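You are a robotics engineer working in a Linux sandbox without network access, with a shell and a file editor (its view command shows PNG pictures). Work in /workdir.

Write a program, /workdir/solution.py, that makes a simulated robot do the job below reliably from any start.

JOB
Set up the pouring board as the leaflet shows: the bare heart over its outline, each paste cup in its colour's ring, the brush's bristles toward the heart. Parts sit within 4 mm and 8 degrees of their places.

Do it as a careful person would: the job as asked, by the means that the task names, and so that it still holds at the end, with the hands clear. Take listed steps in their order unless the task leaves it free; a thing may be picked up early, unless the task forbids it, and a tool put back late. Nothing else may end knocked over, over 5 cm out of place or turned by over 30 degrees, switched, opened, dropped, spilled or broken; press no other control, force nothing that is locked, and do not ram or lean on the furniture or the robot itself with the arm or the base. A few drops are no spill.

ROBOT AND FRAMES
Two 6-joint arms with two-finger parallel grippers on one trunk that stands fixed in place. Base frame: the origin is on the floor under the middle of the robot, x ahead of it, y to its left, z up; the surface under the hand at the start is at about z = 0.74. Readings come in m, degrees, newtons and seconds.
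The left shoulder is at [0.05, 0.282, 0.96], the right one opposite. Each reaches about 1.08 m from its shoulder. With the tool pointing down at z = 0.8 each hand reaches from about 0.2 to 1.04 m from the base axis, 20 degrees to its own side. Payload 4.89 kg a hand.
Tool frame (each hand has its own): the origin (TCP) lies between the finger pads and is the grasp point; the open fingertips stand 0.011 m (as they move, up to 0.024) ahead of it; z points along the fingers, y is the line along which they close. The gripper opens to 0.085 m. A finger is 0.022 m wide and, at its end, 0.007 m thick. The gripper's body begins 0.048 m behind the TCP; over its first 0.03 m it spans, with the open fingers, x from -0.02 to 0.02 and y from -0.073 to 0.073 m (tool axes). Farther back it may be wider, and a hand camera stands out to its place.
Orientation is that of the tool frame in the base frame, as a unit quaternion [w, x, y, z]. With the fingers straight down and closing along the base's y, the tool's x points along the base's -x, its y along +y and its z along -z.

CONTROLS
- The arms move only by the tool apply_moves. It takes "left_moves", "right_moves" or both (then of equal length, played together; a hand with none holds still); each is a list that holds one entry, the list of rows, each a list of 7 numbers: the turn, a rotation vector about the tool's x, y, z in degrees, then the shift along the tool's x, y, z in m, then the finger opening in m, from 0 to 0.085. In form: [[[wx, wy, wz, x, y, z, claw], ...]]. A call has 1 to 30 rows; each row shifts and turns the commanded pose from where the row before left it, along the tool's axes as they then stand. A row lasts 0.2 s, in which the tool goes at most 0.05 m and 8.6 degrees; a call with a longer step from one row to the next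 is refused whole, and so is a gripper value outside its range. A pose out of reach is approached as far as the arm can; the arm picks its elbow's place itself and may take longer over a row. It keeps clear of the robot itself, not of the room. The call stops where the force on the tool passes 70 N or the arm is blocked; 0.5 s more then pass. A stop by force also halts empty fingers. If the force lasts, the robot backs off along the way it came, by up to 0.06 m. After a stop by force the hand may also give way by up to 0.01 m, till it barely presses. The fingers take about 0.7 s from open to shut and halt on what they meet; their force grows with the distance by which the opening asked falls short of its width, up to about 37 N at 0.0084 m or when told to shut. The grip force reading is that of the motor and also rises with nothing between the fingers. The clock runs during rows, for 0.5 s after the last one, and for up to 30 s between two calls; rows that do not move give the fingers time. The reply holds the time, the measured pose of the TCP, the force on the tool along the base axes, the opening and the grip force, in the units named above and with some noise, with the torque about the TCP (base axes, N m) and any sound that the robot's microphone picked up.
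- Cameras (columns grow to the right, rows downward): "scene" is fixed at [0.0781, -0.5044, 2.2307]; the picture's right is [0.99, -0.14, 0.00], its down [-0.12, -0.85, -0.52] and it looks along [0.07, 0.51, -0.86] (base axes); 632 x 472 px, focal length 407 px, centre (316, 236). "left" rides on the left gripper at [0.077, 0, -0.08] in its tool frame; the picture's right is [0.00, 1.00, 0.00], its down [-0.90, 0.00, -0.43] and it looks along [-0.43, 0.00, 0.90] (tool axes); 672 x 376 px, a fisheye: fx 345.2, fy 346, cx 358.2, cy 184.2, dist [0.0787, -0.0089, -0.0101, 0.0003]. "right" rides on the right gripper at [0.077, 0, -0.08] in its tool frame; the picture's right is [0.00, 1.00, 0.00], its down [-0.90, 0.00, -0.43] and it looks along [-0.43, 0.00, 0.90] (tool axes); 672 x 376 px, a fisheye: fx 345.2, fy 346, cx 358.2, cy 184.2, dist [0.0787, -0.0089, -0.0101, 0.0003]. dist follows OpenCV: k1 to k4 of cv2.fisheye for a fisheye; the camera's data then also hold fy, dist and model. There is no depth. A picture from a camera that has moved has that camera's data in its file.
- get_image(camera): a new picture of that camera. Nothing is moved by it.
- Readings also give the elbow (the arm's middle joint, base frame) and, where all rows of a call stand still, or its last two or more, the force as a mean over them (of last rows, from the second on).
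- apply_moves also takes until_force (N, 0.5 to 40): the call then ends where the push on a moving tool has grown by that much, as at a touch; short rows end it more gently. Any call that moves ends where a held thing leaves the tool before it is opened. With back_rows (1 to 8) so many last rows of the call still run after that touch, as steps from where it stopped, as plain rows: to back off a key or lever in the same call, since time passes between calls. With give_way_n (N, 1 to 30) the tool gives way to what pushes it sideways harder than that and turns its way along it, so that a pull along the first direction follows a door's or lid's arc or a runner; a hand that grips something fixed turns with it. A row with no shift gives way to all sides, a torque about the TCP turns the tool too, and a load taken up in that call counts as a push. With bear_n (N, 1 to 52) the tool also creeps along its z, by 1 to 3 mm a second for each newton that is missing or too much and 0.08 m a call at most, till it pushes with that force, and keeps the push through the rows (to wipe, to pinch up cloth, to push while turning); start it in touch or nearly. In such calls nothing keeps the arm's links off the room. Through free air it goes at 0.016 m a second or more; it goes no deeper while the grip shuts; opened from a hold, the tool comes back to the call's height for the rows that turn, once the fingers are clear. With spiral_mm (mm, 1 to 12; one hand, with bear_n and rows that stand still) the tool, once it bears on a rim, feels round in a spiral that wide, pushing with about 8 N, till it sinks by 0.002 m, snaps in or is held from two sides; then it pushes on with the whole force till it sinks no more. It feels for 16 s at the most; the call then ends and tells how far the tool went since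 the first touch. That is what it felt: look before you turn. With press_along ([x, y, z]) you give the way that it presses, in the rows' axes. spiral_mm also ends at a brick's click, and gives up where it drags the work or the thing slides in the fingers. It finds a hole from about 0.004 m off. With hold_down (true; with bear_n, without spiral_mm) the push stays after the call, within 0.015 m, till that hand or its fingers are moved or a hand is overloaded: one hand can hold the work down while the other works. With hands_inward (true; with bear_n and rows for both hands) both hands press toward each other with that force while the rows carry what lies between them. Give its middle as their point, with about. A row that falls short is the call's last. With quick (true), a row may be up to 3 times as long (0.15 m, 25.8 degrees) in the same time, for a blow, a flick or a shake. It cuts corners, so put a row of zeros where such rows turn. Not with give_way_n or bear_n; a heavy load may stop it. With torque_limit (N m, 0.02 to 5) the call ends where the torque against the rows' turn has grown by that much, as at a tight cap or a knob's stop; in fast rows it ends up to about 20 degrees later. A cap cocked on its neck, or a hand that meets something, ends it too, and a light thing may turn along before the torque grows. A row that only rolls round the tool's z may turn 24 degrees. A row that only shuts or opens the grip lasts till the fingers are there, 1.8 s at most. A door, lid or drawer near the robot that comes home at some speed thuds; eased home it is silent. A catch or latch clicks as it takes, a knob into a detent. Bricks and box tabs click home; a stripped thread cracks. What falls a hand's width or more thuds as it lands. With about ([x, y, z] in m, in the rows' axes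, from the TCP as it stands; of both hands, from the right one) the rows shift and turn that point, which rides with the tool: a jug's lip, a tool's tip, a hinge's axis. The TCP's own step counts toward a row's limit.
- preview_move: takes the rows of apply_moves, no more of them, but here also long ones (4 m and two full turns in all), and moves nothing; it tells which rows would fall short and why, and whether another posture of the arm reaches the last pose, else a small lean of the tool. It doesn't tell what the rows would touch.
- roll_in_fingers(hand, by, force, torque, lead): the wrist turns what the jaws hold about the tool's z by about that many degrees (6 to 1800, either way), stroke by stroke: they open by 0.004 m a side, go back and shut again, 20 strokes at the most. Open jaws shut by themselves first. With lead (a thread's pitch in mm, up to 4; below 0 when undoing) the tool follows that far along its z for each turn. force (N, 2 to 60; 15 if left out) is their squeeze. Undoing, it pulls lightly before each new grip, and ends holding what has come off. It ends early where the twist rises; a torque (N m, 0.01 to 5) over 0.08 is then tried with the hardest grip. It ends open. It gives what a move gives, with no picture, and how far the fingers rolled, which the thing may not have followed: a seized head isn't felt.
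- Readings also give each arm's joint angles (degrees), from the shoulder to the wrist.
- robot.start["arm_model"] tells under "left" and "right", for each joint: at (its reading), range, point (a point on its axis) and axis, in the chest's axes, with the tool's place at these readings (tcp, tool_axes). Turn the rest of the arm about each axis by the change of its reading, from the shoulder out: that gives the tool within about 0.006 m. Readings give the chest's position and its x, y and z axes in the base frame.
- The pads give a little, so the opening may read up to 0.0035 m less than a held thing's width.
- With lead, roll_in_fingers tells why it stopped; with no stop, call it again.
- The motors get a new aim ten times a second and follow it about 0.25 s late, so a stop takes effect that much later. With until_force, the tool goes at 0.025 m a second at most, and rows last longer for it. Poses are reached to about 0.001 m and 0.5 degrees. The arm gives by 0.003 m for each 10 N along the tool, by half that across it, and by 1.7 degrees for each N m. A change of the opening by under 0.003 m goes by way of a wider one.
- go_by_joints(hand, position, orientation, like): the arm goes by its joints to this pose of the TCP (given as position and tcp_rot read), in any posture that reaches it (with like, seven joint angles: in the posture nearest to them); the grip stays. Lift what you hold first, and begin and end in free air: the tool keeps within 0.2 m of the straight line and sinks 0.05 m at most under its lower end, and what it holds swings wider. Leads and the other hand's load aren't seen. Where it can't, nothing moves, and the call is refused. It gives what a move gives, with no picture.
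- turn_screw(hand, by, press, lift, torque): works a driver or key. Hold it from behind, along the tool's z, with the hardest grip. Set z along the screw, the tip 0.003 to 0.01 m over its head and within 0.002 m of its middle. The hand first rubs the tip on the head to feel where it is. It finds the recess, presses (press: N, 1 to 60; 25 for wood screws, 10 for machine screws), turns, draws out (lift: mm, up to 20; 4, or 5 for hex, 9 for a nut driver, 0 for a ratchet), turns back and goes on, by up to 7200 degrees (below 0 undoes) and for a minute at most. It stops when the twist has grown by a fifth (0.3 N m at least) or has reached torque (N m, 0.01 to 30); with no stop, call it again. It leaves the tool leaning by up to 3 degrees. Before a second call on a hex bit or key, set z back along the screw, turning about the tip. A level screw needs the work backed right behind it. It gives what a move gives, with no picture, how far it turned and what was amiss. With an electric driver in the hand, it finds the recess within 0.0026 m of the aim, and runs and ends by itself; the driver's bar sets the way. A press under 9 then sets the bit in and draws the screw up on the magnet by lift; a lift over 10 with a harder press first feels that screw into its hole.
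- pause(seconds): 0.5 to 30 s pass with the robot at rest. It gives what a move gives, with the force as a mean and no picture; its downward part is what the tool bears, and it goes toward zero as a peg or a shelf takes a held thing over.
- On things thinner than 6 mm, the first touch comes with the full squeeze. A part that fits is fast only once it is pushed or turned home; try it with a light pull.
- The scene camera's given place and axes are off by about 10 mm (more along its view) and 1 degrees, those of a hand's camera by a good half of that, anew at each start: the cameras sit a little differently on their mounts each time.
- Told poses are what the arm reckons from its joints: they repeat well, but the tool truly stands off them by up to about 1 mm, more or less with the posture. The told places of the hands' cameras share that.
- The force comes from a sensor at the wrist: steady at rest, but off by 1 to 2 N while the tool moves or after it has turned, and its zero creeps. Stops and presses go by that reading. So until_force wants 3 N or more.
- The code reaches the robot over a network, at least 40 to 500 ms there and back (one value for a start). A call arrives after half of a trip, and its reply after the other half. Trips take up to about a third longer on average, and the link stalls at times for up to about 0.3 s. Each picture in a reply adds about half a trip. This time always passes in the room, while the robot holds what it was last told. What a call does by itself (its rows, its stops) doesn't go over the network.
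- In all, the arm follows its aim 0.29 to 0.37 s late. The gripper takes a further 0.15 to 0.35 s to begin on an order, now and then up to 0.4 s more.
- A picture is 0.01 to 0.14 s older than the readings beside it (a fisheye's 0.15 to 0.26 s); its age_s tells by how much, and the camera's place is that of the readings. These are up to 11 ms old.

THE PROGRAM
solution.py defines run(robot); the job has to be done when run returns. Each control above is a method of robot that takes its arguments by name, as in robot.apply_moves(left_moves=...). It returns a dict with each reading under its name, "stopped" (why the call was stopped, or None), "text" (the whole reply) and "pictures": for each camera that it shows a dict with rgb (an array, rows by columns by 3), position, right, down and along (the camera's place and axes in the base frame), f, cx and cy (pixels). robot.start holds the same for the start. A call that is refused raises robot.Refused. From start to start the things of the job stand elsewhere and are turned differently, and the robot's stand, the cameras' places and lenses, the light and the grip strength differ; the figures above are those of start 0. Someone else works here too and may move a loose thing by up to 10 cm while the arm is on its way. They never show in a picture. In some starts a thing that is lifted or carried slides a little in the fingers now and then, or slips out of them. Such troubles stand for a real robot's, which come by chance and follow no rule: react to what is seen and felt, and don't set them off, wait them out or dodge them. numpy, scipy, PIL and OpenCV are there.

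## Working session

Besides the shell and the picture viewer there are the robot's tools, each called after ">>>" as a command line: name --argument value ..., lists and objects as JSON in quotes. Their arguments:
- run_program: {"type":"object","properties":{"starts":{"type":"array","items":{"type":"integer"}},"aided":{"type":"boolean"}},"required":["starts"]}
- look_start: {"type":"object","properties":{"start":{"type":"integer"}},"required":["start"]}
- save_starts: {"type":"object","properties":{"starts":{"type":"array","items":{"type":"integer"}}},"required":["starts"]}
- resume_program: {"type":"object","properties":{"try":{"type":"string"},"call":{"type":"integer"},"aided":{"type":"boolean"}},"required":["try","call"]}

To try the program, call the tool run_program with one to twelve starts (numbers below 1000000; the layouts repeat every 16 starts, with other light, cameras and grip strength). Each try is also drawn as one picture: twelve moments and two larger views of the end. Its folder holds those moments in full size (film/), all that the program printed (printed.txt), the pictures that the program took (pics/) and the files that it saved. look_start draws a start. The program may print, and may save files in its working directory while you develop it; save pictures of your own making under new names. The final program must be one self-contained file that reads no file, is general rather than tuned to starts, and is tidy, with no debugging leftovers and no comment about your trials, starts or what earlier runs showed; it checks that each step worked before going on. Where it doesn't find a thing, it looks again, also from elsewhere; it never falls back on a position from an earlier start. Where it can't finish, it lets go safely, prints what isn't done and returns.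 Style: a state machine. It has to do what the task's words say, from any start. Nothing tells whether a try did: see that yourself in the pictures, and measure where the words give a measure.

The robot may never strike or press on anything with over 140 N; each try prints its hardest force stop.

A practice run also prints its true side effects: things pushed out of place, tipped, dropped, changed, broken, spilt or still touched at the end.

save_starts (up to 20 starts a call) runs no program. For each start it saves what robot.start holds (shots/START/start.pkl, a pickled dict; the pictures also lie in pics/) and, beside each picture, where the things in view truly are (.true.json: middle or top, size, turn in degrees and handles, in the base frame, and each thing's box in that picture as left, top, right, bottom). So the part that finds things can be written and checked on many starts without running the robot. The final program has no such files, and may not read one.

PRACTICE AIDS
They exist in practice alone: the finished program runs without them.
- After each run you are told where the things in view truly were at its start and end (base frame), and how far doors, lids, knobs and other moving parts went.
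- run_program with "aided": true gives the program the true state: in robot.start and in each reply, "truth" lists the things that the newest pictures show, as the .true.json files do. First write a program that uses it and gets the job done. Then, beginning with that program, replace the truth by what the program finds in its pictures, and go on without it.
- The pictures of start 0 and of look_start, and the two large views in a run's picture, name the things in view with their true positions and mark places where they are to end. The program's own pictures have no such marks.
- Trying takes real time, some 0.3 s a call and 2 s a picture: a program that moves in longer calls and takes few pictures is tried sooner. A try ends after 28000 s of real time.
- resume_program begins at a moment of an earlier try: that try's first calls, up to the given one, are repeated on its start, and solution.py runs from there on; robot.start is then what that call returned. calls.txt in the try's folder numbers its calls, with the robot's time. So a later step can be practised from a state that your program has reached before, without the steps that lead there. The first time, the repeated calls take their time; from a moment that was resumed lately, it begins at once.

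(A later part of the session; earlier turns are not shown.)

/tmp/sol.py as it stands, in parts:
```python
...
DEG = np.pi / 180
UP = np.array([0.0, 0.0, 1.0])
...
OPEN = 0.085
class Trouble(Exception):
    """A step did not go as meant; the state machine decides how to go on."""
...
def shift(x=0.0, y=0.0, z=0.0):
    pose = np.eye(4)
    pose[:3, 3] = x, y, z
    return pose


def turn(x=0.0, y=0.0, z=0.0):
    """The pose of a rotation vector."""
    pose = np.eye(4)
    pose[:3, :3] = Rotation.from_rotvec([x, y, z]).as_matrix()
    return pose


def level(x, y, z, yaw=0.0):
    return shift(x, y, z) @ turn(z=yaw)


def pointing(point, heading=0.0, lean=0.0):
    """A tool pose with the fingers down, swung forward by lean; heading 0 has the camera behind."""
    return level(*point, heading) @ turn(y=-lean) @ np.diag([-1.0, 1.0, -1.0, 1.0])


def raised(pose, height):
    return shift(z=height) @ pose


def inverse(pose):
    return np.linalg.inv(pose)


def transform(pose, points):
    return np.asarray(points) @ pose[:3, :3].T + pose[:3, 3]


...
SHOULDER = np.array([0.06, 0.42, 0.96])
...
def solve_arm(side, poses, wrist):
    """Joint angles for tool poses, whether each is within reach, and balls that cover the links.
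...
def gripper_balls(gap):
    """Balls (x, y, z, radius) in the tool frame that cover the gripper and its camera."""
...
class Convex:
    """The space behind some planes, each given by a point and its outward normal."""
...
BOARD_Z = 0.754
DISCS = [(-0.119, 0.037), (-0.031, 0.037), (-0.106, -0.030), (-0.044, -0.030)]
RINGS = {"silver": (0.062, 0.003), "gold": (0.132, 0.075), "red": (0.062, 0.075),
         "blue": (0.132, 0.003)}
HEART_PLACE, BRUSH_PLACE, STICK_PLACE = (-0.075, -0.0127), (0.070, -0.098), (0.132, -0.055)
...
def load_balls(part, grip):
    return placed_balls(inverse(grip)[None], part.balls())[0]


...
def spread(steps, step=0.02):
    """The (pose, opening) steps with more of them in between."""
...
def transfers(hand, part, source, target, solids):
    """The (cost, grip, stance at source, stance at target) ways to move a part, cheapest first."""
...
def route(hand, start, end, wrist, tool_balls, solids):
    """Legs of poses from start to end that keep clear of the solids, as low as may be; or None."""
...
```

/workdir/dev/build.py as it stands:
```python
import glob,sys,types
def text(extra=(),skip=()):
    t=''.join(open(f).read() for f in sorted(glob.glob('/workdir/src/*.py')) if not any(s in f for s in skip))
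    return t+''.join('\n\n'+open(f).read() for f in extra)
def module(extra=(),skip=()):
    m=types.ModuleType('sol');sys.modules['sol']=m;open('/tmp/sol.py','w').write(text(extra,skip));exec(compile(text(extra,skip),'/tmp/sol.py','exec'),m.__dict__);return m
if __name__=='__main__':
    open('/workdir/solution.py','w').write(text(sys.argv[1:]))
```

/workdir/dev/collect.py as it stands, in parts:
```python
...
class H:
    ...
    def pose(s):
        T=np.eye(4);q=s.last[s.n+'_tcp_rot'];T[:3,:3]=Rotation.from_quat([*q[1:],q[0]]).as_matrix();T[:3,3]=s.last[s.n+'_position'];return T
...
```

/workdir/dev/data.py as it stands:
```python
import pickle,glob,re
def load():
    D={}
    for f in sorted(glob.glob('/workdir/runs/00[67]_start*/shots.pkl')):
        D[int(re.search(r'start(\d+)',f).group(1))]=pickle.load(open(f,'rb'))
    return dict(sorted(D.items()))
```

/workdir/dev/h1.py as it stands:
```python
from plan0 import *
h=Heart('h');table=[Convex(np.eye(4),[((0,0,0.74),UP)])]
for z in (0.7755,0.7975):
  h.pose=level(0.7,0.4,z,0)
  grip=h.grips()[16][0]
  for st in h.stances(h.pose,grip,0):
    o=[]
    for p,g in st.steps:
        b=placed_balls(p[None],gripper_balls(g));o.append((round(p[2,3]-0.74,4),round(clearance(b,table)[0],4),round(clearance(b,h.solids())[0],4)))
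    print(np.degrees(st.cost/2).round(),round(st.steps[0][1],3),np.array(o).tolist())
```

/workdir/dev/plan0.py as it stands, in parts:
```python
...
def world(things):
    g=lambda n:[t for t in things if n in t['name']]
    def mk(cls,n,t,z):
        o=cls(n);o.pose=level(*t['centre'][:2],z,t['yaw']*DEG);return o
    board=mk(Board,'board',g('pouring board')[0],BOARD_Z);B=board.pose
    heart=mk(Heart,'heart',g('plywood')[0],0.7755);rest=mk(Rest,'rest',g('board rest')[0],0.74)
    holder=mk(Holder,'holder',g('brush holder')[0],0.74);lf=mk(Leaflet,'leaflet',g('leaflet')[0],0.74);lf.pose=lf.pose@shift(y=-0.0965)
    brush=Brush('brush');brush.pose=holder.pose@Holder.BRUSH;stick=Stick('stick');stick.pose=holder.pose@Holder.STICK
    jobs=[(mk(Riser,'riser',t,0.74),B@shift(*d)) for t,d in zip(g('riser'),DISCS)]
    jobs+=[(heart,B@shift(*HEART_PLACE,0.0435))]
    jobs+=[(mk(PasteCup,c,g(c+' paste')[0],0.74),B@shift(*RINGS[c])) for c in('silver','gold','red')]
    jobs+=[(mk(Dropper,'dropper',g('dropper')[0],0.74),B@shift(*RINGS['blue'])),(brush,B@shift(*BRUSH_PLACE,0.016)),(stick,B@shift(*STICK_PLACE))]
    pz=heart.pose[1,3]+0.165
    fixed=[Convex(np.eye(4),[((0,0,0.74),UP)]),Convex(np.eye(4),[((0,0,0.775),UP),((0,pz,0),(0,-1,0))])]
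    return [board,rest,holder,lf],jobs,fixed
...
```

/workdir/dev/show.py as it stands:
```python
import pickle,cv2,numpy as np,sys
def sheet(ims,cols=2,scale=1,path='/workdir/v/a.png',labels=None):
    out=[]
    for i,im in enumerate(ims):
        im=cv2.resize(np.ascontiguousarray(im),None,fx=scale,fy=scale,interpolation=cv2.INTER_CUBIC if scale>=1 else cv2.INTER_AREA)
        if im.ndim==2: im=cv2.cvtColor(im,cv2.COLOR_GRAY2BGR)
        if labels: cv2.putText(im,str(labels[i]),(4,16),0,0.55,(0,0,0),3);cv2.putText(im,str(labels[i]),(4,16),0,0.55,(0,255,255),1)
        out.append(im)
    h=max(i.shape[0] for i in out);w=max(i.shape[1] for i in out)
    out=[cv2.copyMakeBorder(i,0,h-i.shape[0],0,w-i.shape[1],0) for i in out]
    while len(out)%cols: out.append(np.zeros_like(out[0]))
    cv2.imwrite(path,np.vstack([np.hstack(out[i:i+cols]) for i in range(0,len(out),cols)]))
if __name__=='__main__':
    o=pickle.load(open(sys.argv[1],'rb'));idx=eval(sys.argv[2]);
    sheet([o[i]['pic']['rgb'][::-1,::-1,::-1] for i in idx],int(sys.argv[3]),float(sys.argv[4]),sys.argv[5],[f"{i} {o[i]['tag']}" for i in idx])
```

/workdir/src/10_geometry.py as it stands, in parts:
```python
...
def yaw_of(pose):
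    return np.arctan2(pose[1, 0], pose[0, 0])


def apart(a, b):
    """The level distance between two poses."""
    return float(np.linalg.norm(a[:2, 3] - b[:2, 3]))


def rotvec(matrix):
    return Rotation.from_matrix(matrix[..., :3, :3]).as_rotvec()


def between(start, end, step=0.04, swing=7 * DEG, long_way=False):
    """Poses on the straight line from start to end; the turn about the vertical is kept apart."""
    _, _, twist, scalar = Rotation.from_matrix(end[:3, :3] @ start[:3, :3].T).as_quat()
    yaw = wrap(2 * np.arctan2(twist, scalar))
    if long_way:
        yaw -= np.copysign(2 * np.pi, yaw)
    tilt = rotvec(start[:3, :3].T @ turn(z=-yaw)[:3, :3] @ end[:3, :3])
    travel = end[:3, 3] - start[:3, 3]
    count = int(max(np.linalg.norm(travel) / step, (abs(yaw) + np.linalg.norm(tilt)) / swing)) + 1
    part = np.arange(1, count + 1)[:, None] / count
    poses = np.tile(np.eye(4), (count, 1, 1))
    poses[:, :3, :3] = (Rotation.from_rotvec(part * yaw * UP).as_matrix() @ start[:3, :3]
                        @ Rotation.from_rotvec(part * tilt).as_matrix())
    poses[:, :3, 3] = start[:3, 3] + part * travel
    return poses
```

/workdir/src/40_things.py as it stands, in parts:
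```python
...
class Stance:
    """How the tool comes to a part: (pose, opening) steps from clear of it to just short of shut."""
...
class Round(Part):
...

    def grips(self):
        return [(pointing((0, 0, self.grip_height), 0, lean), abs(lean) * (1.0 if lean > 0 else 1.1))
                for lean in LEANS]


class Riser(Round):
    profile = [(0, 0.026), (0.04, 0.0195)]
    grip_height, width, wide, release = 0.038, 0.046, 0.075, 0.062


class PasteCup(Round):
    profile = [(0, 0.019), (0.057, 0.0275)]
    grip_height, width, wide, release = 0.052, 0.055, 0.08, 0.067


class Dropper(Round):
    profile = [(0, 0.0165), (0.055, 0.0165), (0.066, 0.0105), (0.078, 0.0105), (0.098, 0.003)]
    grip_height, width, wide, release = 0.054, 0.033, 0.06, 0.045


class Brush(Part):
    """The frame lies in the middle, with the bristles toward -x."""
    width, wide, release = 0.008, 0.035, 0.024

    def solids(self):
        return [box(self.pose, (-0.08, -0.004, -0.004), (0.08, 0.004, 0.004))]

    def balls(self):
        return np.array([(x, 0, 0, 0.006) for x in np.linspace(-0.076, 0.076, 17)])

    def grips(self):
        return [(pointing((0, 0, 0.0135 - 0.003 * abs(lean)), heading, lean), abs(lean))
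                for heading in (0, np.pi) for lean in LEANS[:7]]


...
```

```bash
cd /workdir/dev && python - <<'E'
p='../src/40_things.py';t=open(p).read()
i=t.index("    def grips(self):\n        spots")
t=t[:i]+'''    def grips(self):
        spots = [(self.LOBE * [side, 1, 1] + self.RADIUS * np.array([np.cos(a), np.sin(a), 0]), a)
                 for side, angles in ((1, range(-45, 11, 11)), (-1, range(170, 226, 11)))
                 for a in np.array(angles) * DEG]
        spots += [((0.007 * np.cos(a), -0.071 + 0.007 * np.sin(a), 0), a) for a in np.arange(230, 311, 10) * DEG]
        return [(pointing(spot, normal + np.pi, np.pi / 2) @ turn(z=roll), 0.0)
                for spot, normal in spots for roll in (np.pi / 2, -np.pi / 2)]

    def stances(self, pose, grip, opening):
        flat = pose @ grip
        edge = level(*flat[:3, 3] - self.HALF * UP, np.arctan2(flat[1, 2], flat[0, 2]))
        arm = transform(inverse(edge), pose[:3, 3])[0] + self.support

        def tool(tilt, pitch, gap, play=0.0):
            """The tool whose lower pad bears the heart's edge, with the heart tilted about its support."""
            pad = edge @ shift(x=arm) @ turn(y=tilt) @ shift(x=-arm) @ turn(y=pitch - tilt)
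            return pad @ shift(z=gap / 2 - self.HALF - play) @ inverse(edge) @ flat, gap

        stances = []
        for tilt, entry in np.array([(4, 9), (7, 14), (11, 22), (16, 28), (22, 32), (28, 36)]) * DEG:
            wide = 0.017 + 0.028 * np.tan(entry)
            under = tool(0, entry, wide, 0.0045)[0]
            outside = under @ shift(z=-0.036)
            steps = [(raised(outside, 0.08), wide), (outside, wide), (under, wide)]
            steps += [tool(part * tilt, entry + part * (tilt - entry), wide + part * (0.013 - wide))
                      for part in (0, 0.33, 0.67)]
            stances.append(Stance(steps + [(tool(tilt, tilt, self.width)[0], 0.013)], 3 * tilt))
        return stances
'''
open(p,'w').write(t)
E
sed -i 's/+0.165/+0.15/; s/0,0,0.775/0,0,0.766/' plan0.py; sed -i 's/st.cost\/2/st.cost\/3/' h1.py; python h1.py; python h2.py; python plan0.py
```

```text
4.0 0.021 [[0.1238, 0.04, 0.04], [0.0438, -0.0107, 0.0136], [0.0381, -0.0163, 0.0044], [0.0426, -0.0119, -0.0001], [0.0443, -0.0121, -0.0031], [0.0461, -0.0123, -0.0063], [0.0447, -0.0154, -0.0064]]
7.0 0.024 [[0.128, 0.04, 0.04], [0.048, 0.0002, 0.0138], [0.0393, -0.0085, 0.0044], [0.0436, -0.0042, -0.0], [0.0473, -0.0035, -0.0053], [0.0511, -0.0027, -0.0093], [0.0516, -0.0049, -0.0086]]
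11.0 0.028 [[0.1344, 0.04, 0.04], [0.0544, 0.0182, 0.0141], [0.041, 0.0047, 0.0044], [0.0451, 0.0089, -0.0001], [0.0514, 0.0098, -0.0066], [0.0578, 0.011, -0.0062], [0.0608, 0.0093, -0.0002]]
16.0 0.032 [[0.139, 0.04, 0.04], [0.059, 0.0265, 0.0143], [0.0421, 0.0096, 0.0044], [0.0461, 0.0135, -0.0001], [0.0559, 0.0227, -0.0083], [0.0657, 0.0264, 0.0006], [0.0719, 0.0272, 0.0102]]
22.0 0.034 [[0.1419, 0.04, 0.04], [0.0619, 0.0291, 0.0145], [0.0428, 0.01, 0.0044], [0.0466, 0.0138, -0.0001], [0.0608, 0.0306, -0.0083], [0.0748, 0.04, 0.0089], [0.0849, 0.04, 0.0225]]
28.0 0.037 [[0.1446, 0.04, 0.04], [0.0646, 0.0309, 0.0145], [0.0435, 0.0098, 0.0044], [0.0471, 0.0134, -0.0001], [0.0655, 0.0348, -0.0042], [0.0837, 0.04, 0.0171], [0.0974, 0.04, 0.0337]]
4.0 0.021 [[0.1458, 0.04, 0.04], [0.0658, 0.0113, 0.0136], [0.0601, 0.0057, 0.0044], [0.0646, 0.0101, -0.0001], [0.0663, 0.0099, -0.0031], [0.0681, 0.0097, -0.0063], [0.0667, 0.0066, -0.0064]]
7.0 0.024 [[0.15, 0.04, 0.04], [0.07, 0.0222, 0.0138], [0.0613, 0.0135, 0.0044], [0.0656, 0.0178, -0.0], [0.0693, 0.0185, -0.0053], [0.0731, 0.0193, -0.0093], [0.0736, 0.0171, -0.0086]]
11.0 0.028 [[0.1564, 0.04, 0.04], [0.0764, 0.04, 0.0141], [0.063, 0.0267, 0.0044], [0.0671, 0.0309, -0.0001], [0.0734, 0.0318, -0.0066], [0.0798, 0.033, -0.0062], [0.0828, 0.0313, -0.0002]]
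16.0 0.032 [[0.161, 0.04, 0.04], [0.081, 0.04, 0.0143], [0.0641, 0.0316, 0.0044], [0.0681, 0.0355, -0.0001], [0.0779, 0.04, -0.0083], [0.0877, 0.04, 0.0006], [0.0939, 0.04, 0.0102]]
22.0 0.034 [[0.1639, 0.04, 0.04], [0.0839, 0.04, 0.0145], [0.0648, 0.032, 0.0044], [0.0686, 0.0358, -0.0001], [0.0828, 0.04, -0.0083], [0.0968, 0.04, 0.0089], [0.1069, 0.04, 0.0225]]
28.0 0.037 [[0.1666, 0.04, 0.04], [0.0866, 0.04, 0.0145], [0.0655, 0.0318, 0.0044], [0.0691, 0.0354, -0.0001], [0.0875, 0.04, -0.0042], [0.1057, 0.04, 0.0171], [0.1194, 0.04, 0.0337]]
 0 take   9R  10T  10T   7S  10T  10T  -1P  -1P  -1P  -1P   0P   4P  10T  10T  10T  10T  -0S  -4S  -7S -15H -21S
 0 leav   5r  13r  11B  11B   9r   5r   x    x    x    x    x    x   18B  18B  18B  18B  18B  13S   0S  -2S  -1S
 1 take  10R   7r  -5r -14r   0r   6B  -2P  -2P  -1P  -1P   2P   5P  10T  10T  10T  10T  10T  10T  10T  10T   0S
 1 leav   5r  13r  11B  11B   x    x    5r   9r  13r  15r  13r   5r -23S -21S  -8S  -1H   1S   9B  13B  18B  18B
 3 take   6S  10T  10T  10T  10T  10T  -2P  -2P  -1P  -1P   2P   6R  -2H  -3H  -7H  -7H  -5H  -2H  -8S  -9S -17S
 3 leav   5r  13r   x    x    x    5r   5r   9r  13r  15r  13r   5r  18B  18B  18B  11S  -3S  -0S -16S -13S  -7S
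 4 take   4r   2r -14r -13r   x    x   -5P  -4P  -1P  -1P   4P   7R  10T  10T  10T  10T  -8S -14S -14S -13S   6S
 4 leav   5r  13r  11B   x    x    x    5r   9r  13r  15r  13r   5r   5c  -5c  -5c  -5c  -5c   3c  18B  18B  18B
 5 take   3S -12r  -6r -24r -21r   1B  -2P  -2P  -1P  -1P   2P   7P  -2H  -2H  -6H  -7H  -7H  -7H  -7H -10H -19H
 5 leav   5r  13r  11B  11B   9r   5r   5r   9r  13r  -4S -13S -26S  13S  18B  18B  18B  18B  18B  18B  18B  18B
 6 take   6B  -7r  -4r -24r -20r   1B  -2P  -2P  -1P  -1P   2P   5P  10T  10T  10T   7S   0S -16S -29S -24S -14S
 6 leav   5r  13r  11B  11B   9r   x    5r   9r  13r  15r  13r   5r   9S  18B  18B  18B  18B  18B  18B  18B  18B
 7 take   8R   4S   9B   8B  10T   x    x   -3P  -1P  -1P   4P   7R  10T  10T  10T  10T  10T  10S  -3S  -2S  10T
 7 leav   x    x    x    x    x    x    5r   9r  13r  15r  13r   5r  18B  18B  18B   x    x    x    x    x    x 
 8 take   9R   2r  -7r  -1r   6B   6B  -4P  -4P  -1P  -1P   4P   6R  10T  10T  10T  10T  10T  10T  10T   0S   5S
 8 leav   5r  13r  11B  11B   9r   5r   5r   9r  13r  15r  13r   5r -24S -17S -13S  -4S   2S  18B  18B  18B  18B
 9 take   9R  -8r -14r   5r   6B   x   -5P  -5P  -1P  -1P   4P   7R  10T  10T  10T  10T  10T  10T  10T  10T  10T
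 9 leav   5r  13r  11B  11B   9r   x    5r   9r  13r  15r  13r   5r -11S -17S -19S -11S  -4S   4S  18B  18B  18B
10 take   1S  10T  10T   7L   x    x   -6P  -4P  -1P   2P   9P   7R  10S  -4S  -8S -17S -34S -29S -18S  -8S   0S
10 leav   5r  13r  11B  11B   x    x    5r   9r  -8S  -6S -23S -17S  18B  18B  18B  18B  18B  18B  18B  18B  18B
11 take   6B -11r  -3r  -3r   1B   x   -5P  -4P  -1P  -1P   4P   6R   8H   8H   8H  -2S  -3S  -9S -10H -21H -25H
11 leav   5r  13r  11B  11B   9r   5r   x    x    x    x    x    x   18B  18B  18r  18r  18B   5R  -4S  -5S -17S
12 take   8R  10T  10T  10T  10T   x    x   -1P  -1P  -1P  -1P   4P  10T  10T  10T  10T  10T   7S  -4S -10S   7S
12 leav   x    x    x   11B   9r   5r   5r   9r  13r  15r  13r   5r  18B  18B  18B  18B  18B  18B  18r   x    x 
14 take   8R  10T   4B   4B   6B   9B  -4P  -4P  -1P  -1P   4P   7R  10T  10T   4S  -5S -10S -29S -27S -17S  -3S
14 leav   5r  13r  11B  11B   9r   5r   5r   9r  13r  15r  13r   5r  18B  18B  18B  18B  18B  18B  18r  18B  18r
15 take  -5r  -4S -14r -14r   x    x    x   -4P  -1P  -1P   4P   8R  10T  10T  10T  10T  10T  10T  10T   0S   0S
15 leav   5r  13r  11B   x    x    x    5r   9r  13r  15r  13r   5r -17S -28S -24S -15S  -4S  -3S  15S  18B  18B
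         -45  -34  -23  -12   -1   10  170 -179 -168 -157 -146 -135 -130 -120 -110 -100  -90  -80  -70  -60  -50
0 ris:l-0/0.2 ris:r-0/0.2 ris:l-0/0.2 ris:r-0/0.1 HEART:l3.1 w1 n-130 p32,28 k0 sil:r-0/0.2 gol:r-0/0.2 red:r-0/0.3 dro:r-0/0.2 bru:l-0/2.5 sti:l-0/0.3 15s
1 ris:l-0/0.2 ris:l-0/0.2 ris:r15/0.5 ris:l-0/0.2 HEART:l2.6 w-1 n-70 p28,22 k0 sil:r-0/0.2 gol:r-0/0.3 red:l-0/0.4 dro:r15/0.7 bru:l-0/2.4 sti:l-0/0.3 13s
3 ris:l-0/0.2 ris:l-0/0.1 ris:r15/0.5 ris:r-0/0.2 HEART:l4.1 w-1 n-34 p28,32 k0 sil:r-0/0.1 gol:r-0/0.1 red:r-0/0.3 dro:r-0/0.1 bru:l-0/2.9 sti:l-15/0.7 14s
4 ris:l15/0.5 ris:l-0/0.2 ris:r30/0.8 ris:r-0/0.2 HEART:l4.2 w-1 n-50 p28,22 k0 sil:r-0/0.2 gol:r-0/0.4 red:l15/0.6 dro:r-0/0.2 bru:l-0/2.5 sti:l-0/0.3 12s
5 ris:l-0/0.3 ris:l-0/0.2 ris:r15/0.5 ris:r-0/0.2 hea:NONE sil:l-0/0.2 gol:l-0/0.1 red:r-0/0.3 dro:r-0/0.3 bru:l-0/2.4 sti:l-0/0.3 14s
6 ris:l-0/0.2 ris:l15/0.5 ris:r15/0.4 ris:l-0/0.2 HEART:l2.8 w-1 n-120 p28,22 k0 sil:l-0/0.1 gol:r-0/0.2 red:l-0/0.4 dro:r15/0.4 bru:l-0/2.5 sti:l-0/0.3 14s
7 ris:l-0/0.2 ris:l-0/0.2 ris:r-42/1.5 ris:r-0/0.1 HEART:l3.4 w1 n-120 p32,22 k0 sil:r15/0.4 gol:r-42/1.3 red:l15/0.7 dro:l15/0.6 bru:l-0/2.8 sti:l15/0.6 10s
8 ris:l-0/0.2 ris:l-0/0.1 ris:l-0/0.2 ris:r-0/0.3 HEART:l4.5 w1 n-1 p36,32 k0 sil:l-0/0.2 gol:l-0/0.1 red:r-0/0.5 dro:r15/0.8 bru:l-0/2.6 sti:l-0/0.3 13s
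9 ris:l-0/0.2 ris:l-0/0.1 ris:l-0/0.2 ris:r15/1.0 HEART:l3.3 w-1 n-70 p36,22 k0 sil:r54/1.5 gol:l-0/0.1 red:l15/0.6 dro:r-0/0.1 bru:l-0/2.5 sti:r-0/0.3 12s
10 ris:l-0/0.1 ris:l-0/0.1 ris:r-0/0.3 ris:r15/0.8 HEART:l4.6 w1 n-12 p36,36 k0 sil:r-0/0.2 gol:r-0/0.3 red:r-0/0.3 dro:r-0/0.1 bru:l-0/2.5 sti:l-0/0.3 12s
11 ris:l-0/0.2 ris:l-0/0.2 ris:l15/0.5 ris:r15/0.4 HEART:l3.7 w1 n-110 p36,28 k0 sil:r15/0.4 gol:r-0/0.1 red:r-0/0.3 dro:r-0/0.1 bru:l-0/2.4 sti:l-0/0.3 13s
12 ris:l15/0.7 ris:r-0/0.3 ris:l-0/0.3 ris:l-0/0.3 HEART:l3.0 w1 n-100 p32,22 k0 sil:r-0/0.2 gol:l-0/0.2 red:r15/0.6 dro:r30/1.4 bru:l-0/2.7 sti:l-0/0.3 11s
14 ris:r-0/0.2 ris:r-0/0.1 ris:l-0/0.3 ris:r-0/0.1 HEART:l4.1 w1 n-120 p36,28 k4 sil:r-0/0.1 gol:l-0/0.2 red:l-0/0.3 dro:r-0/0.1 bru:r-0/2.8 sti:r-0/0.3 16s
15 ris:l-0/0.2 ris:r30/0.8 ris:l-0/0.2 ris:r15/1.0 HEART:l3.1 w-1 n-70 p32,22 k0 sil:r15/0.4 gol:r15/0.5 red:NONE dro:r-0/0.3 bru:l-0/2.4 sti:l-0/0.3 9s
```

```bash
cd /workdir && python - <<'E'
p='src/10_geometry.py';t=open(p).read()
t=t.replace("swing=7 * DEG, long_way=False):","swing=7 * DEG, long_way=False, eased=False):")
t=t.replace("""    part = np.arange(1, count + 1)[:, None] / count
""","""    part = np.arange(1, count + 1)[:, None] / count
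    if eased:
        part = (1 - np.cos(np.pi * part)) / 2
""")
open(p,'w').write(t)
E
cat > src/55_hand.py <<'E'


# ---------------------------------------------------------------------------------------------
# A hand
# ---------------------------------------------------------------------------------------------

class Hand:
    def __init__(self, robot, side):
        self.robot, self.side = robot, side
        self.sign = 1 if side == "left" else -1
        self.shoulder = SHOULDER * [1, self.sign, 1]
        self.opening = OPEN
        self.read(robot.start)

    def read(self, reply):
        scalar, *vector = reply[f"{self.side}_tcp_rot"]
        self.pose = shift(*reply[f"{self.side}_position"])
        self.pose[:3, :3] = Rotation.from_quat([*vector, scalar]).as_matrix()
        self.joints = np.delete(reply[f"{self.side}_joint angles"], 2) * DEG
        self.wrist = 1 if self.joints[4] > 0 else -1
        self.gap = reply[f"{self.side}_finger_gap"]
        self.force = np.array(reply[f"{self.side}_wrist_force"])
        self.reply = reply

    def play(self, steps, **options):
        """Run (pose, opening) steps as the rows of one call; return why it stopped early, or None."""
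        rows, last = [], self.pose
        for pose, opening in steps:
            change, last = inverse(last) @ pose, pose
            rows.append([float(value) for value in (*rotvec(change) / DEG, *change[:3, 3], opening)])
        self.read(self.robot.apply_moves(**{f"{self.side}_moves": [rows]}, **options))
        self.opening = opening
        return self.reply["stopped"]

    def go(self, end, long_way=False, pace=1.0, **options):
        """Move along a straight line, starting and ending softly."""
        for stop in between(self.pose, end, 0.8 * pace, 140 * DEG * pace, long_way):
            poses = [*between(self.pose, stop, 0.03 * pace, 5.3 * DEG * pace, eased=True), stop]
            stopped = self.play([(pose, self.opening) for pose in poses], **options)
            if stopped:
                return stopped
        return None

    def grip(self, opening):
        return self.play([(self.pose, opening)] * 2)

    def flip(self, pose, wrist):
        """Go by the joints to a pose with the wrist bent the other way."""
        joints = solve_arm(self.side, pose[None], wrist)[0][0]
        *vector, scalar = Rotation.from_matrix(pose[:3, :3]).as_quat()
        self.read(self.robot.go_by_joints(hand=self.side, position=pose[:3, 3].tolist(),
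                                          orientation=[float(v) for v in (scalar, *vector)],
                                          like=np.insert(joints / DEG, 2, 0).tolist()))
E
cat > dev/aided1.py <<'E'
import pickle
OUT=[]
def run(robot):
    try: main(robot)
    finally: pickle.dump(OUT,open('shots.pkl','wb'))
def main(robot):
    L,R=Hand(robot,'left'),Hand(robot,'right');hands=[L,R]
    def shot(h,tag):
        r=robot.get_image(camera=h.side);OUT.append(dict(tag=tag,side=h.side,pose=h.pose,gap=h.gap,pic=r['pictures'][h.side],truth=r.get('truth')));return r['truth']
    def err(h,T):
        E=T[:3,3]-h.pose[:3,3];return f"{(E*1000).round(1)} {np.linalg.norm(rotvec(inverse(T)@h.pose))/DEG:.2f}"
    tr={}
    park=lambda h:pointing((0.42,0.52*h.sign,1.08))
    for h,v in ((R,[(0.42,-0.22),(0.78,-0.22)]),(L,[(0.42,0.15),(0.76,0.15),(0.76,0.48),(0.42,0.48)])):
        for x,y in v:
            h.go(pointing((x,y,1.08),0,-8*DEG))
            for t in shot(h,'survey'):
                if 'size' in t: tr[(t['name'],tuple(t['centre']))]=t
        h.go(park(h))
    things=list(tr.values())
    g=lambda n:[t for t in things if n in t['name']]
    def mk(cls,n,t,z):
        o=cls(n);o.pose=level(*t['centre'][:2],z,t['yaw']*DEG);o.true=t['name'];return o
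    board=mk(Board,'board',g('pouring board')[0],BOARD_Z);B=board.pose
    heart=mk(Heart,'heart',g('plywood')[0],0.7755);rest=mk(Rest,'rest',g('board rest')[0],0.74)
    holder=mk(Holder,'holder',g('brush holder')[0],0.74);lf=mk(Leaflet,'leaflet',g('leaflet')[0],0.74);lf.pose=lf.pose@shift(y=-0.0965)
    brush=mk(Brush,'brush',g('dabbing')[0],0.768);stick=mk(Stick,'stick',g('stick')[0],0.752);stick.pose[:3,:3]=holder.pose[:3,:3]
    jobs=[(mk(Riser,'riser',t,0.74),B@shift(*d)) for t,d in zip(g('riser'),DISCS)]
    jobs+=[(heart,B@shift(*HEART_PLACE,0.0435))]
    jobs+=[(mk(PasteCup,c,g(c+' paste')[0],0.74),B@shift(*RINGS[c])) for c in('silver','gold','red')]
    jobs+=[(mk(Dropper,'dropper',g('dropper')[0],0.74),B@shift(*RINGS['blue'])),(brush,B@shift(*BRUSH_PLACE,0.016)),(stick,B@shift(*STICK_PLACE))]
    pz=heart.pose[1,3]+0.15
    fixed=[Convex(np.eye(4),[((0,0,0.74),UP)]),Convex(np.eye(4),[((0,0,0.766),UP),((0,pz,0),(0,-1,0))])]
    def solids(but=None): return fixed+[x for o in [board,rest,holder,lf]+[p for p,_ in jobs] if o is not but for x in o.solids()]
    def truth(part,tr):
        c=[t for t in tr if t['name']==part.true]
        return min(c,key=lambda t:np.linalg.norm(np.array(t['centre'][:2])-part.pose[:2,3])) if c else None
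    def travel(h,T,wrist,balls,sol,pace=1):
        if wrist!=h.wrist:
            for hd in (0,30,-30,60,-60):
                via=pointing((0.62,0.4*h.sign,1.15),hd*DEG,75*DEG)@turn(z=np.pi/2*np.sign((T if wrist<0 else h.pose)[:3,1]@-UP))
                if solve_arm(h.side,via[None],1)[1][0] and solve_arm(h.side,via[None],-1)[1][0]: break
            travel(h,via,h.wrist,balls,sol);h.flip(via,wrist);print('flip',h.reply['stopped'],h.joints/DEG)
        legs=route(h,h.pose,T,wrist,balls,sol)
        if legs is None: raise Trouble('no route')
        for P,lw in legs:
            if np.abs(P-h.pose).max()<0.002 and not lw: continue
            s=h.go(P,lw,pace)
            if s: print('STOP',s);return s
    for part,goal in jobs:
        sol=solids(part);ways=[(w,h) for h in hands for w in transfers(h,part,part.pose,goal,sol)[:10]]
        for (c,grip,a,b),h in sorted(ways,key=lambda x:x[0][0]):
            held=np.vstack([gripper_balls(part.width),load_balls(part,grip)])
            if route(h,raised(a.grasp,part.lift),raised(b.grasp,part.lift),a.wrist,held,sol): break
        else: print('NO PLAN',part.name);continue
        o=R if h is L else L
        if apart(o.pose,park(o))>0.02: travel(o,park(o),1,gripper_balls(o.opening),solids())
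        h.grip(a.steps[0][1])
        travel(h,a.hover,a.wrist,gripper_balls(h.opening),solids())
        t=truth(part,shot(h,'hover '+part.name))
        if t:
            d=np.array(t['centre'][:2])-part.pose[:2,3]
            if np.abs(d).max()>0.002:
                print('MOVED',part.name,d,t['yaw']);part.pose[:2,3]+=d
                c,grip,a,b=transfers(h,part,part.pose,goal,sol)[0];travel(h,a.hover,a.wrist,gripper_balls(h.opening),solids())
        h.go(a.steps[1][0],pace=0.5)
        if len(a.steps)>2:
            shot(o,'other');s=h.play(spread(a.steps[1:],0.006)[1:]+[a.steps[-1]]);print('entry',s,h.force)
        e1=err(h,a.grasp)
        h.grip(max(0,part.width-0.009));g0=h.gap;f0=h.force
        h.go(raised(a.grasp,part.lift),pace=0.4)
        t=truth(part,shot(h,'held '+part.name))
        print(part.name,h.side[0],'t',h.reply['time_s'],'lean',round(np.degrees(np.arcsin(-grip[2,0]))),'w',a.wrist,e1,'gap',g0,h.gap,h.reply[h.side+'_finger_force'],f0,h.force,t and (t['centre'],t['yaw'],t['tilt']))
        travel(h,raised(b.grasp,part.lift),b.wrist,held,sol,0.8)
        shot(h,'over '+part.name)
        s=h.go(raised(b.grasp,0.016),pace=0.4)
        if part is heart: s=h.go(b.grasp,pace=0.2)
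        else: s=h.play([(p,h.opening) for p in between(h.pose,raised(b.grasp,-0.003),0.002)],until_force=3)
        print('   down',s,err(h,b.grasp),h.force,h.gap)
        if part is heart:
            h.grip(0.013);s=h.play(spread(b.steps[:0:-1],0.006)[1:]);print('exit',s,h.force)
        else: h.grip(part.release)
        h.go(b.hover,pace=0.5);part.pose=goal
        t=truth(part,shot(h,'placed '+part.name))
        if t: print('   off',((np.array(t['centre'])-goal[:3,3])*1000).round(),round(t['yaw']-yaw_of(goal)/DEG),t['tilt'])
    for h in hands: travel(h,park(h),1,gripper_balls(h.opening),solids())
E
python dev/build.py dev/aided1.py
```

```text
(no output)
```

>>> run_program --starts '[0,1]' --aided true

```text
start 0: the program ran to its end; ended at 502 s after 233 calls; force stops 0; side effects: none; picture: runs/008_start0/film.png
truly, at the start (base frame, m): pouring board middle [0.618, 0.189, 0.761], turned 170.0 degrees; small riser cup middle [0.731, -0.075, 0.76], turned 154.0 degrees; small riser cup middle [0.674, -0.172, 0.76], turned -7.0 degrees; small riser cup middle [0.435, -0.028, 0.76], turned 86.0 degrees; small riser cup middle [0.865, -0.105, 0.76], turned -49.0 degrees; bare plywood heart middle [0.77, 0.491, 0.775], turned -90.0 degrees; red paste cup middle [0.845, -0.227, 0.768], turned 6.0 degrees; gold paste cup middle [0.465, -0.223, 0.768], turned -94.0 degrees; silver paste cup middle [0.601, -0.165, 0.768], turned 91.0 degrees; alcohol dropper middle [0.774, -0.221, 0.789], turned 43.0 degrees; dabbing brush middle [0.573, 0.488, 0.768], turned -69.0 degrees; upright stir stick middle [0.632, 0.421, 0.809], turned -69.0 degrees; purple heart paperweight middle [0.623, -0.405, 0.748], turned -80.0 degrees; pendant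 box middle [0.745, -0.405, 0.748], turned -97.0 degrees; pink mailer left inner wall middle [0.645, -0.499, 0.741], turned to -0.0 degrees (shut 90.0, open 0.0); pink mailer left wall top middle [0.645, -0.53, 0.741], turned to -0.0 degrees (shut 90.0, open 0.0)
truly, at the end (base frame, m): pouring board middle [0.618, 0.189, 0.761], turned 170.0 degrees; small riser cup middle [0.728, 0.132, 0.774], turned 170.0 degrees; small riser cup middle [0.642, 0.148, 0.774], turned 20.0 degrees; small riser cup middle [0.667, 0.211, 0.774], turned -25.0 degrees; bare plywood heart middle [0.691, 0.183, 0.797], turned 170.0 degrees; red paste cup middle [0.543, 0.125, 0.782], turned 35.0 degrees; gold paste cup middle [0.474, 0.138, 0.782], turned -70.0 degrees; silver paste cup middle [0.557, 0.197, 0.782], turned 124.0 degrees; alcohol dropper middle [0.488, 0.209, 0.803], turned 80.0 degrees; dabbing brush middle [0.567, 0.297, 0.77], turned 170.0 degrees; upright stir stick middle [0.501, 0.266, 0.811], turned -10.0 degrees; pink mailer left front ear middle [0.566, -0.573, 0.741], turned to -0.0 degrees (shut 90.0, open 0.0); brush holder middle [0.592, 0.474, 0.76], turned -70.0 degrees; pink mailer front wall middle [0.565, -0.68, 0.741], turned to 0.0 degrees (shut 90.0, open 0.0); pink mailer left wall top middle [0.645, -0.53, 0.741], turned to -0.0 degrees (shut 90.0, open 0.0); pink mailer left inner wall middle [0.645, -0.499, 0.741], turned to -0.0 degrees (shut 90.0, open 0.0)
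truly, parts that move: pink mailer left inner wall turns from 90 (shut) to 0 (open) degrees: -0 at the start, -0 to -0 on the way, -0 at the end; pink mailer left wall top turns from 90 (shut) to 0 (open) degrees: -0 at the start, -0 to -0 on the way, -0 at the end; pink mailer left front ear turns from 90 (shut) to 0 (open) degrees: -0 at the start, -0 to -0 on the way, -0 at the end; pink mailer front wall turns from 90 (shut) to 0 (open) degrees: 0 at the start, 0 to 0 on the way, 0 at the end; pink mailer left back ear turns from 90 (shut) to 0 (open) degrees: 0 at the start, 0 to 0 on the way, 0 at the end; pink mailer left outer wall turns from 90 (shut) to 0 (open) degrees: -0 at the start, -0 to -0 on the way, -0 at the end; pink mailer left lid wing turns from 90 (shut) to 0 (open) degrees: 0 at the start, 0 to 0 on the way, 0 at the end
.5 -0.5 -0.3] 0.20 gap 0.0068 0.0068 37.4 [ 3.  -6.   5.3] [ 1.9 -5.   2.9] ([0.779, 0.486, 0.817], -92.0, 22)
   down None [ 0.8  0.1 -1.6] 1.42 [4.6 1.  6.3] 0.0072
exit None [3.7 0.1 0.5]
   off [-3. -5. -0.] 0 0
silver r t 273.9 lean 0 w 1 [-0.3  0.1 -0.1] 0.21 gap 0.0544 0.0544 29.0 [-1.5 -0.5  0.7] [-1.6 -0.5 -0.7] ([0.601, -0.165, 0.798], 90.0, 0)
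   down stopped in row 10 (right hand): the force on the tool changed by as much as was asked; the commanded pose now lies on the row's line, as far along as the tool got [-0.5  0.  -0.5] 0.35 [0.4 0.5 0.3] 0.0544
   off [ 1.  0. 28.] -46 0
gold l t 319.8 lean 0 w 1 [ 0.5  0.2 -0.1] 0.17 gap 0.0544 0.0544 29.3 [ 0.   1.3 -0.5] [ 0.   1.6 -1.8] ([0.465, -0.223, 0.798], -94.0, 0)
   down stopped in row 10 (left hand): the force on the tool changed by as much as was asked; the commanded pose now lies on the row's line, as far along as the tool got [-0.3 -0.2 -0.5] 0.35 [-0.3 -0.4 -0.1] 0.0544
   off [-1. -0. 28.] -240 0
red r t 363.1 lean 0 w 1 [-0.4  0.1  0. ] 0.27 gap 0.0544 0.0544 29.0 [3.  0.8 0.1] [ 3.1  0.6 -1.4] ([0.844, -0.227, 0.798], 7.0, 1)
   down stopped in row 10 (right hand): the force on the tool changed by as much as was asked; the commanded pose now lies on the row's line, as far along as the tool got [-0.1  0.2 -0.3] 0.12 [0.2 0.1 0.6] 0.0544
   off [-1. -1. 28.] -135 0
dropper r t 396.4 lean 0 w 1 [0.1 0.1 0.4] 0.24 gap 0.0324 0.0324 29.0 [-1.1 -0.4  0.6] [-0.9 -0.4 -0.7] ([0.774, -0.221, 0.819], 43.0, 0)
   down stopped in row 10 (right hand): the force on the tool changed by as much as was asked; the commanded pose now lies on the row's line, as far along as the tool got [-0.3  0.3  1.5] 0.26 [0.  0.3 0.3] 0.0324
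   off [ 1.  0. 49.] -90 0
brush l t 441.6 lean 0 w 1 [-0.3  0.3 -0.7] 0.38 gap 0.0072 0.0072 36.8 [-0.8 -9.   2.8] [-0.8 -9.1  2.8] ([0.573, 0.489, 0.797], -69.0, 19)
   down stopped in row 10 (left hand): the force on the tool changed by as much as was asked; the commanded pose now lies on the row's line, as far along as the tool got [ 0.2 -0.  -0.6] 0.36 [-0.2  0.   0. ] 0.0072
   off [ 1. -1.  0.] 0 18
stick l t 477.3 lean 0 w 1 [ 0.3 -0.8 -0.7] 0.37 gap 0.002 0.002 30.4 [ 0.3  3.8 -1. ] [ 0.2  4.2 -1.2] ([0.632, 0.42, 0.85], -69.0, 2)
   down stopped in row 10 (left hand): the force on the tool changed by as much as was asked; the commanded pose now lies on the row's line, as far along as the tool got [-0.4 -0.2 -0.5] 0.15 [ 0.6 -0.1  0.7] 0.002
   off [ 3. -0. 57.] -180 5

start 1: the program crashed; ended at 212 s after 93 calls; force stops 0; side effects: none; picture: runs/008_start1/film.png
truly, at the start (base frame, m): pouring board middle [0.775, 0.11, 0.761], turned -90.0 degrees; small riser cup middle [0.558, 0.041, 0.76], turned -86.0 degrees; small riser cup middle [0.619, -0.218, 0.76], turned -65.0 degrees; small riser cup middle [0.862, -0.254, 0.76], turned -49.0 degrees; small riser cup middle [0.668, -0.107, 0.76], turned -81.0 degrees; bare plywood heart middle [0.813, 0.426, 0.775], turned -88.0 degrees; red paste cup middle [0.538, -0.189, 0.768], turned -180.0 degrees; gold paste cup middle [0.732, -0.273, 0.768], turned 87.0 degrees; silver paste cup middle [0.802, -0.158, 0.768], turned 78.0 degrees; alcohol dropper middle [1.014, -0.27, 0.789], turned 156.0 degrees; dabbing brush middle [0.537, 0.3, 0.768], turned -56.0 degrees; upright stir stick middle [0.61, 0.247, 0.809], turned -56.0 degrees; purple heart paperweight middle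 [0.673, -0.455, 0.748], turned -80.0 degrees; pink mailer left inner wall middle [0.695, -0.549, 0.741], turned to -0.0 degrees (shut 90.0, open 0.0); pendant box middle [0.795, -0.455, 0.748], turned -97.0 degrees; pink mailer left wall top middle [0.695, -0.58, 0.741], turned to -0.0 degrees (shut 90.0, open 0.0)
truly, at the end (base frame, m): pouring board middle [0.775, 0.11, 0.761], turned -90.0 degrees; small riser cup middle [0.812, 0.23, 0.774], turned -60.0 degrees; small riser cup middle [0.813, 0.141, 0.774], turned -29.0 degrees; small riser cup middle [0.745, 0.216, 0.774], turned -15.0 degrees; small riser cup middle [0.745, 0.154, 0.774], turned -60.0 degrees; bare plywood heart middle [0.813, 0.426, 0.775], turned -88.0 degrees; red paste cup middle [0.538, -0.189, 0.768], turned -180.0 degrees; gold paste cup middle [0.732, -0.273, 0.768], turned 87.0 degrees; silver paste cup middle [0.802, -0.158, 0.768], turned 78.0 degrees; alcohol dropper middle [1.014, -0.27, 0.789], turned 156.0 degrees; dabbing brush middle [0.537, 0.3, 0.768], turned -56.0 degrees; upright stir stick middle [0.61, 0.247, 0.809], turned -56.0 degrees; pink mailer left front ear middle [0.616, -0.623, 0.741], turned to -0.0 degrees (shut 90.0, open 0.0); brush holder middle [0.559, 0.29, 0.76], turned -56.0 degrees; purple heart paperweight middle [0.673, -0.455, 0.748], turned -80.0 degrees; pink mailer left inner wall middle [0.695, -0.549, 0.741], turned to -0.0 degrees (shut 90.0, open 0.0)
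truly, parts that move: pink mailer left inner wall turns from 90 (shut) to 0 (open) degrees: -0 at the start, -0 to -0 on the way, -0 at the end; pink mailer left wall top turns from 90 (shut) to 0 (open) degrees: -0 at the start, -0 to -0 on the way, -0 at the end; pink mailer left front ear turns from 90 (shut) to 0 (open) degrees: -0 at the start, -0 to -0 on the way, -0 at the end; pink mailer left back ear turns from 90 (shut) to 0 (open) degrees: 0 at the start, 0 to 0 on the way, 0 at the end; pink mailer left lid wing turns from 90 (shut) to 0 (open) degrees: 0 at the start, 0 to 0 on the way, 0 at the end; pink mailer left outer wall turns from 90 (shut) to 0 (open) degrees: -0 at the start, -0 to -0 on the way, -0 at the end
riser l t 47.3 lean 0 w 1 [-0.2 -0.6  0.5] 0.40 gap 0.046 0.046 23.2 [-0.5 -0.1  0. ] [-1.  -1.3 -0.5] ([0.558, 0.041, 0.791], -87.0, 1)
   down stopped in row 10 (left hand): the force on the tool changed by as much as was asked; the commanded pose now lies on the row's line, as far along as the tool got [ 0.3 -0.5  0.6] 0.42 [-0.7 -0.2  0.4] 0.046
   off [ 0.  1. 20.] 30 0
riser l t 81.8 lean 0 w 1 [-0.2 -0.3 -0.1] 0.36 gap 0.046 0.046 23.8 [-1.4 -1.   0.6] [-1.8 -0.6 -0.5] ([0.62, -0.218, 0.79], -65.0, 1)
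   down stopped in row 10 (left hand): the force on the tool changed by as much as was asked; the commanded pose now lies on the row's line, as far along as the tool got [-0.1 -0.1 -0.3] 0.54 [0.1 0.1 0.5] 0.046
   off [ 1. -0. 20.] 61 0
riser r t 126.2 lean 15 w 1 [-0.2 -0.3 -0.2] 0.42 gap 0.046 0.046 23.8 [-1.8  0.8 -1. ] [-1.8  0.5 -1.9] ([0.862, -0.254, 0.79], -49.0, 1)
   down stopped in row 10 (right hand): the force on the tool changed by as much as was asked; the commanded pose now lies on the row's line, as far along as the tool got [-0.1  0.2 -0.3] 0.26 [0.2 0.3 0.3] 0.046
   off [ 0.  0. 20.] 75 0
riser l t 174.8 lean 0 w 1 [ 0.4 -0.4 -0.9] 0.08 gap 0.0455 0.0455 23.1 [-1.  -1.1 -0.1] [-1.7 -0.7 -0.9] ([0.668, -0.106, 0.789], -81.0, 1)
   down stopped in row 10 (left hand): the force on the tool changed by as much as was asked; the commanded pose now lies on the row's line, as far along as the tool got [ 0.  -0.2 -1.1] 0.19 [-0.2  0.5  1. ] 0.0455
   off [ 0.  0. 20.] 30 0
flip None [-21.   -8.1 108.7  -5.5 -69.5  84.4]
Traceback (most recent call last):
  File "solution.py", line 608, in run
    try: main(robot)
         ~~~~^^^^^^^
  File "solution.py", line 663, in main
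    travel(h,a.hover,a.wrist,gripper_balls(h.opening),solids())
    ~~~~~~^^^^^^^^^^^^^^^^^^^^^^^^^^^^^^^^^^^^^^^^^^^^^^^^^^^^^
  File "solution.py", line 649, in travel
    if legs is None: raise Trouble('no route')
                     ^^^^^^^^^^^^^^^^^^^^^^^^^
<run_path>.Trouble: no route
```

View /workdir/runs/008_start0/film.png

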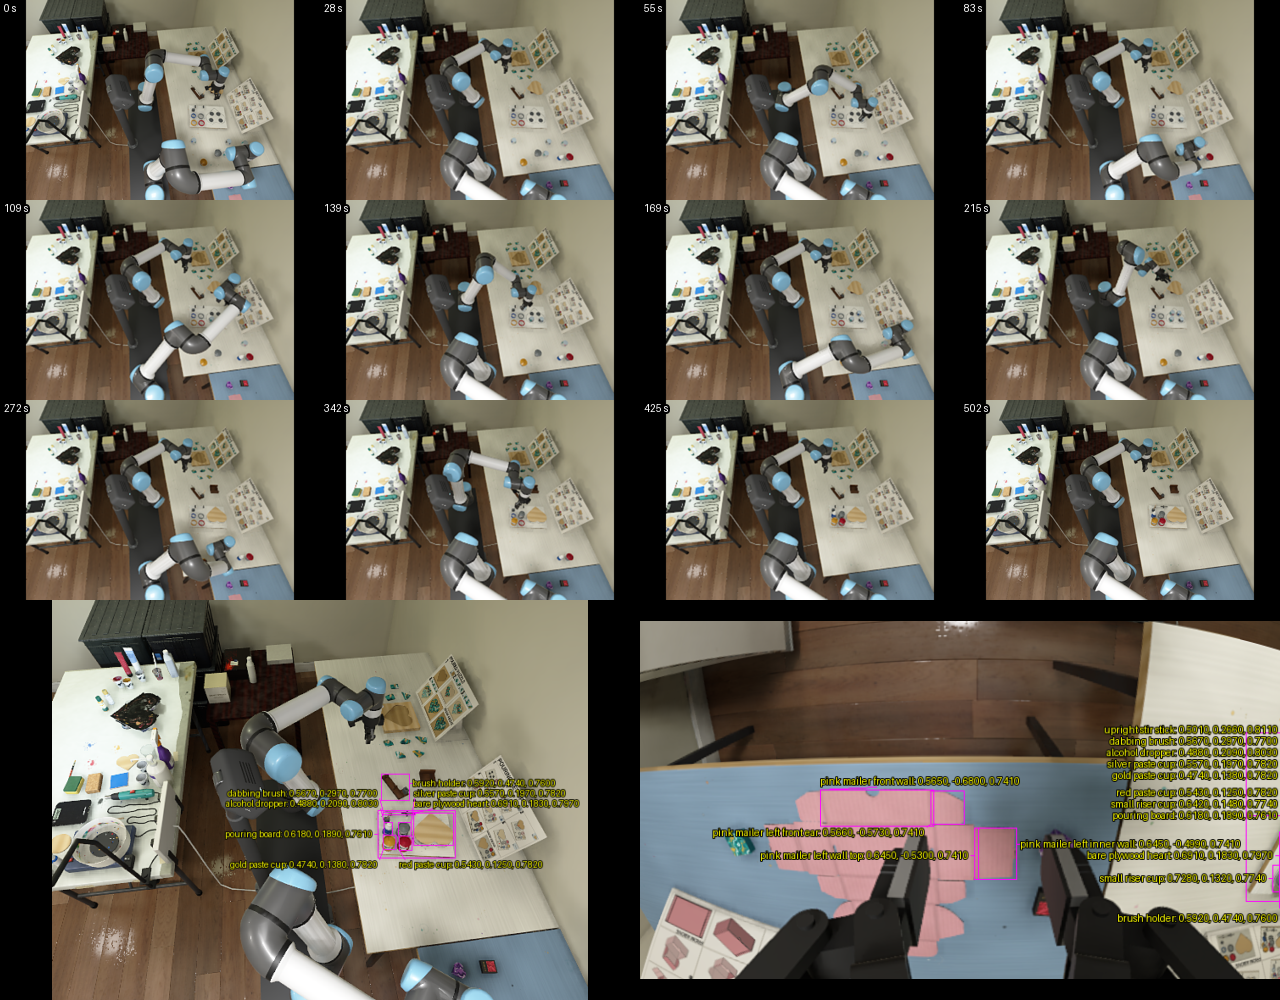

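```bash
cd /workdir; cut -c1-200 runs/008_start0/printed.txt | head -18; python dev/show.py runs/008_start0/shots.pkl "[6,7,8,9,18,19,20,21,22,23,24,25]" 3 0.8 v/a.png; python dev/show.py runs/008_start0/shots.pkl "range(22,51)[5:]" 4 0.7 v/b.png
```

```text
riser l t 47.1 lean 0 w 1 [0.6 0.  0.3] 0.35 gap 0.0448 0.0448 28.5 [ 0.2  3.6 -1.5] [ 0.7  4.4 -2. ] ([0.731, -0.075, 0.792], 154.0, 1)
   down stopped in row 10 (left hand): the force on the tool changed by as much as was asked; the commanded pose now lies on the row's line, as far along as the tool got [-0.  -0.1  0.5] 0.41 [ 0.8 -0
   off [-1.  0. 20.] 0 0
riser r t 87.7 lean 0 w 1 [ 0.4  0.5 -0.1] 0.41 gap 0.0444 0.0444 25.7 [0.  0.3 0.2] [ 0.   0.1 -0.7] ([0.675, -0.172, 0.791], -7.0, 1)
   down stopped in row 10 (right hand): the force on the tool changed by as much as was asked; the commanded pose now lies on the row's line, as far along as the tool got [0.7 0.3 0.2] 0.18 [0.2 0.3 0
   off [-0. -0. 20.] -150 0
riser l t 132.8 lean 0 w 1 [ 0.  -0.3 -0.3] 0.31 gap 0.0444 0.0444 28.9 [ 0.9  1.  -0.5] [ 0.9  1.1 -0.8] ([0.435, -0.029, 0.79], 86.0, 1)
   down stopped in row 10 (left hand): the force on the tool changed by as much as was asked; the commanded pose now lies on the row's line, as far along as the tool got [ 0.1 -0.5 -0.2] 0.14 [-0.4  0
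   off [-1. -1. 20.] -60 0
riser r t 176.0 lean 0 w 1 [-0.6  0.3  0.2] 0.27 gap 0.0444 0.0444 25.6 [ 1.2  0.9 -0.6] [ 1.   0.6 -1. ] ([0.864, -0.104, 0.791], -49.0, 1)
   down stopped in row 10 (right hand): the force on the tool changed by as much as was asked; the commanded pose now lies on the row's line, as far along as the tool got [-0.9  0.1  0.4] 0.33 [0.3 0.
   off [ 0.  0. 20.] -195 0
entry None [ 2.1 -4.6  3.1]
heart l t 225.9 lean 0 w 1 [ 0.5 -0.5 -0.3] 0.20 gap 0.0068 0.0068 37.4 [ 3.  -6.   5.3] [ 1.9 -5.   2.9] ([0.779, 0.486, 0.817], -92.0, 22)
   down None [ 0.8  0.1 -1.6] 1.42 [4.6 1.  6.3] 0.0072
exit None [3.7 0.1 0.5]
   off [-3. -5. -0.] 0 0
silver r t 273.9 lean 0 w 1 [-0.3  0.1 -0.1] 0.21 gap 0.0544 0.0544 29.0 [-1.5 -0.5  0.7] [-1.6 -0.5 -0.7] ([0.601, -0.165, 0.798], 90.0, 0)
```

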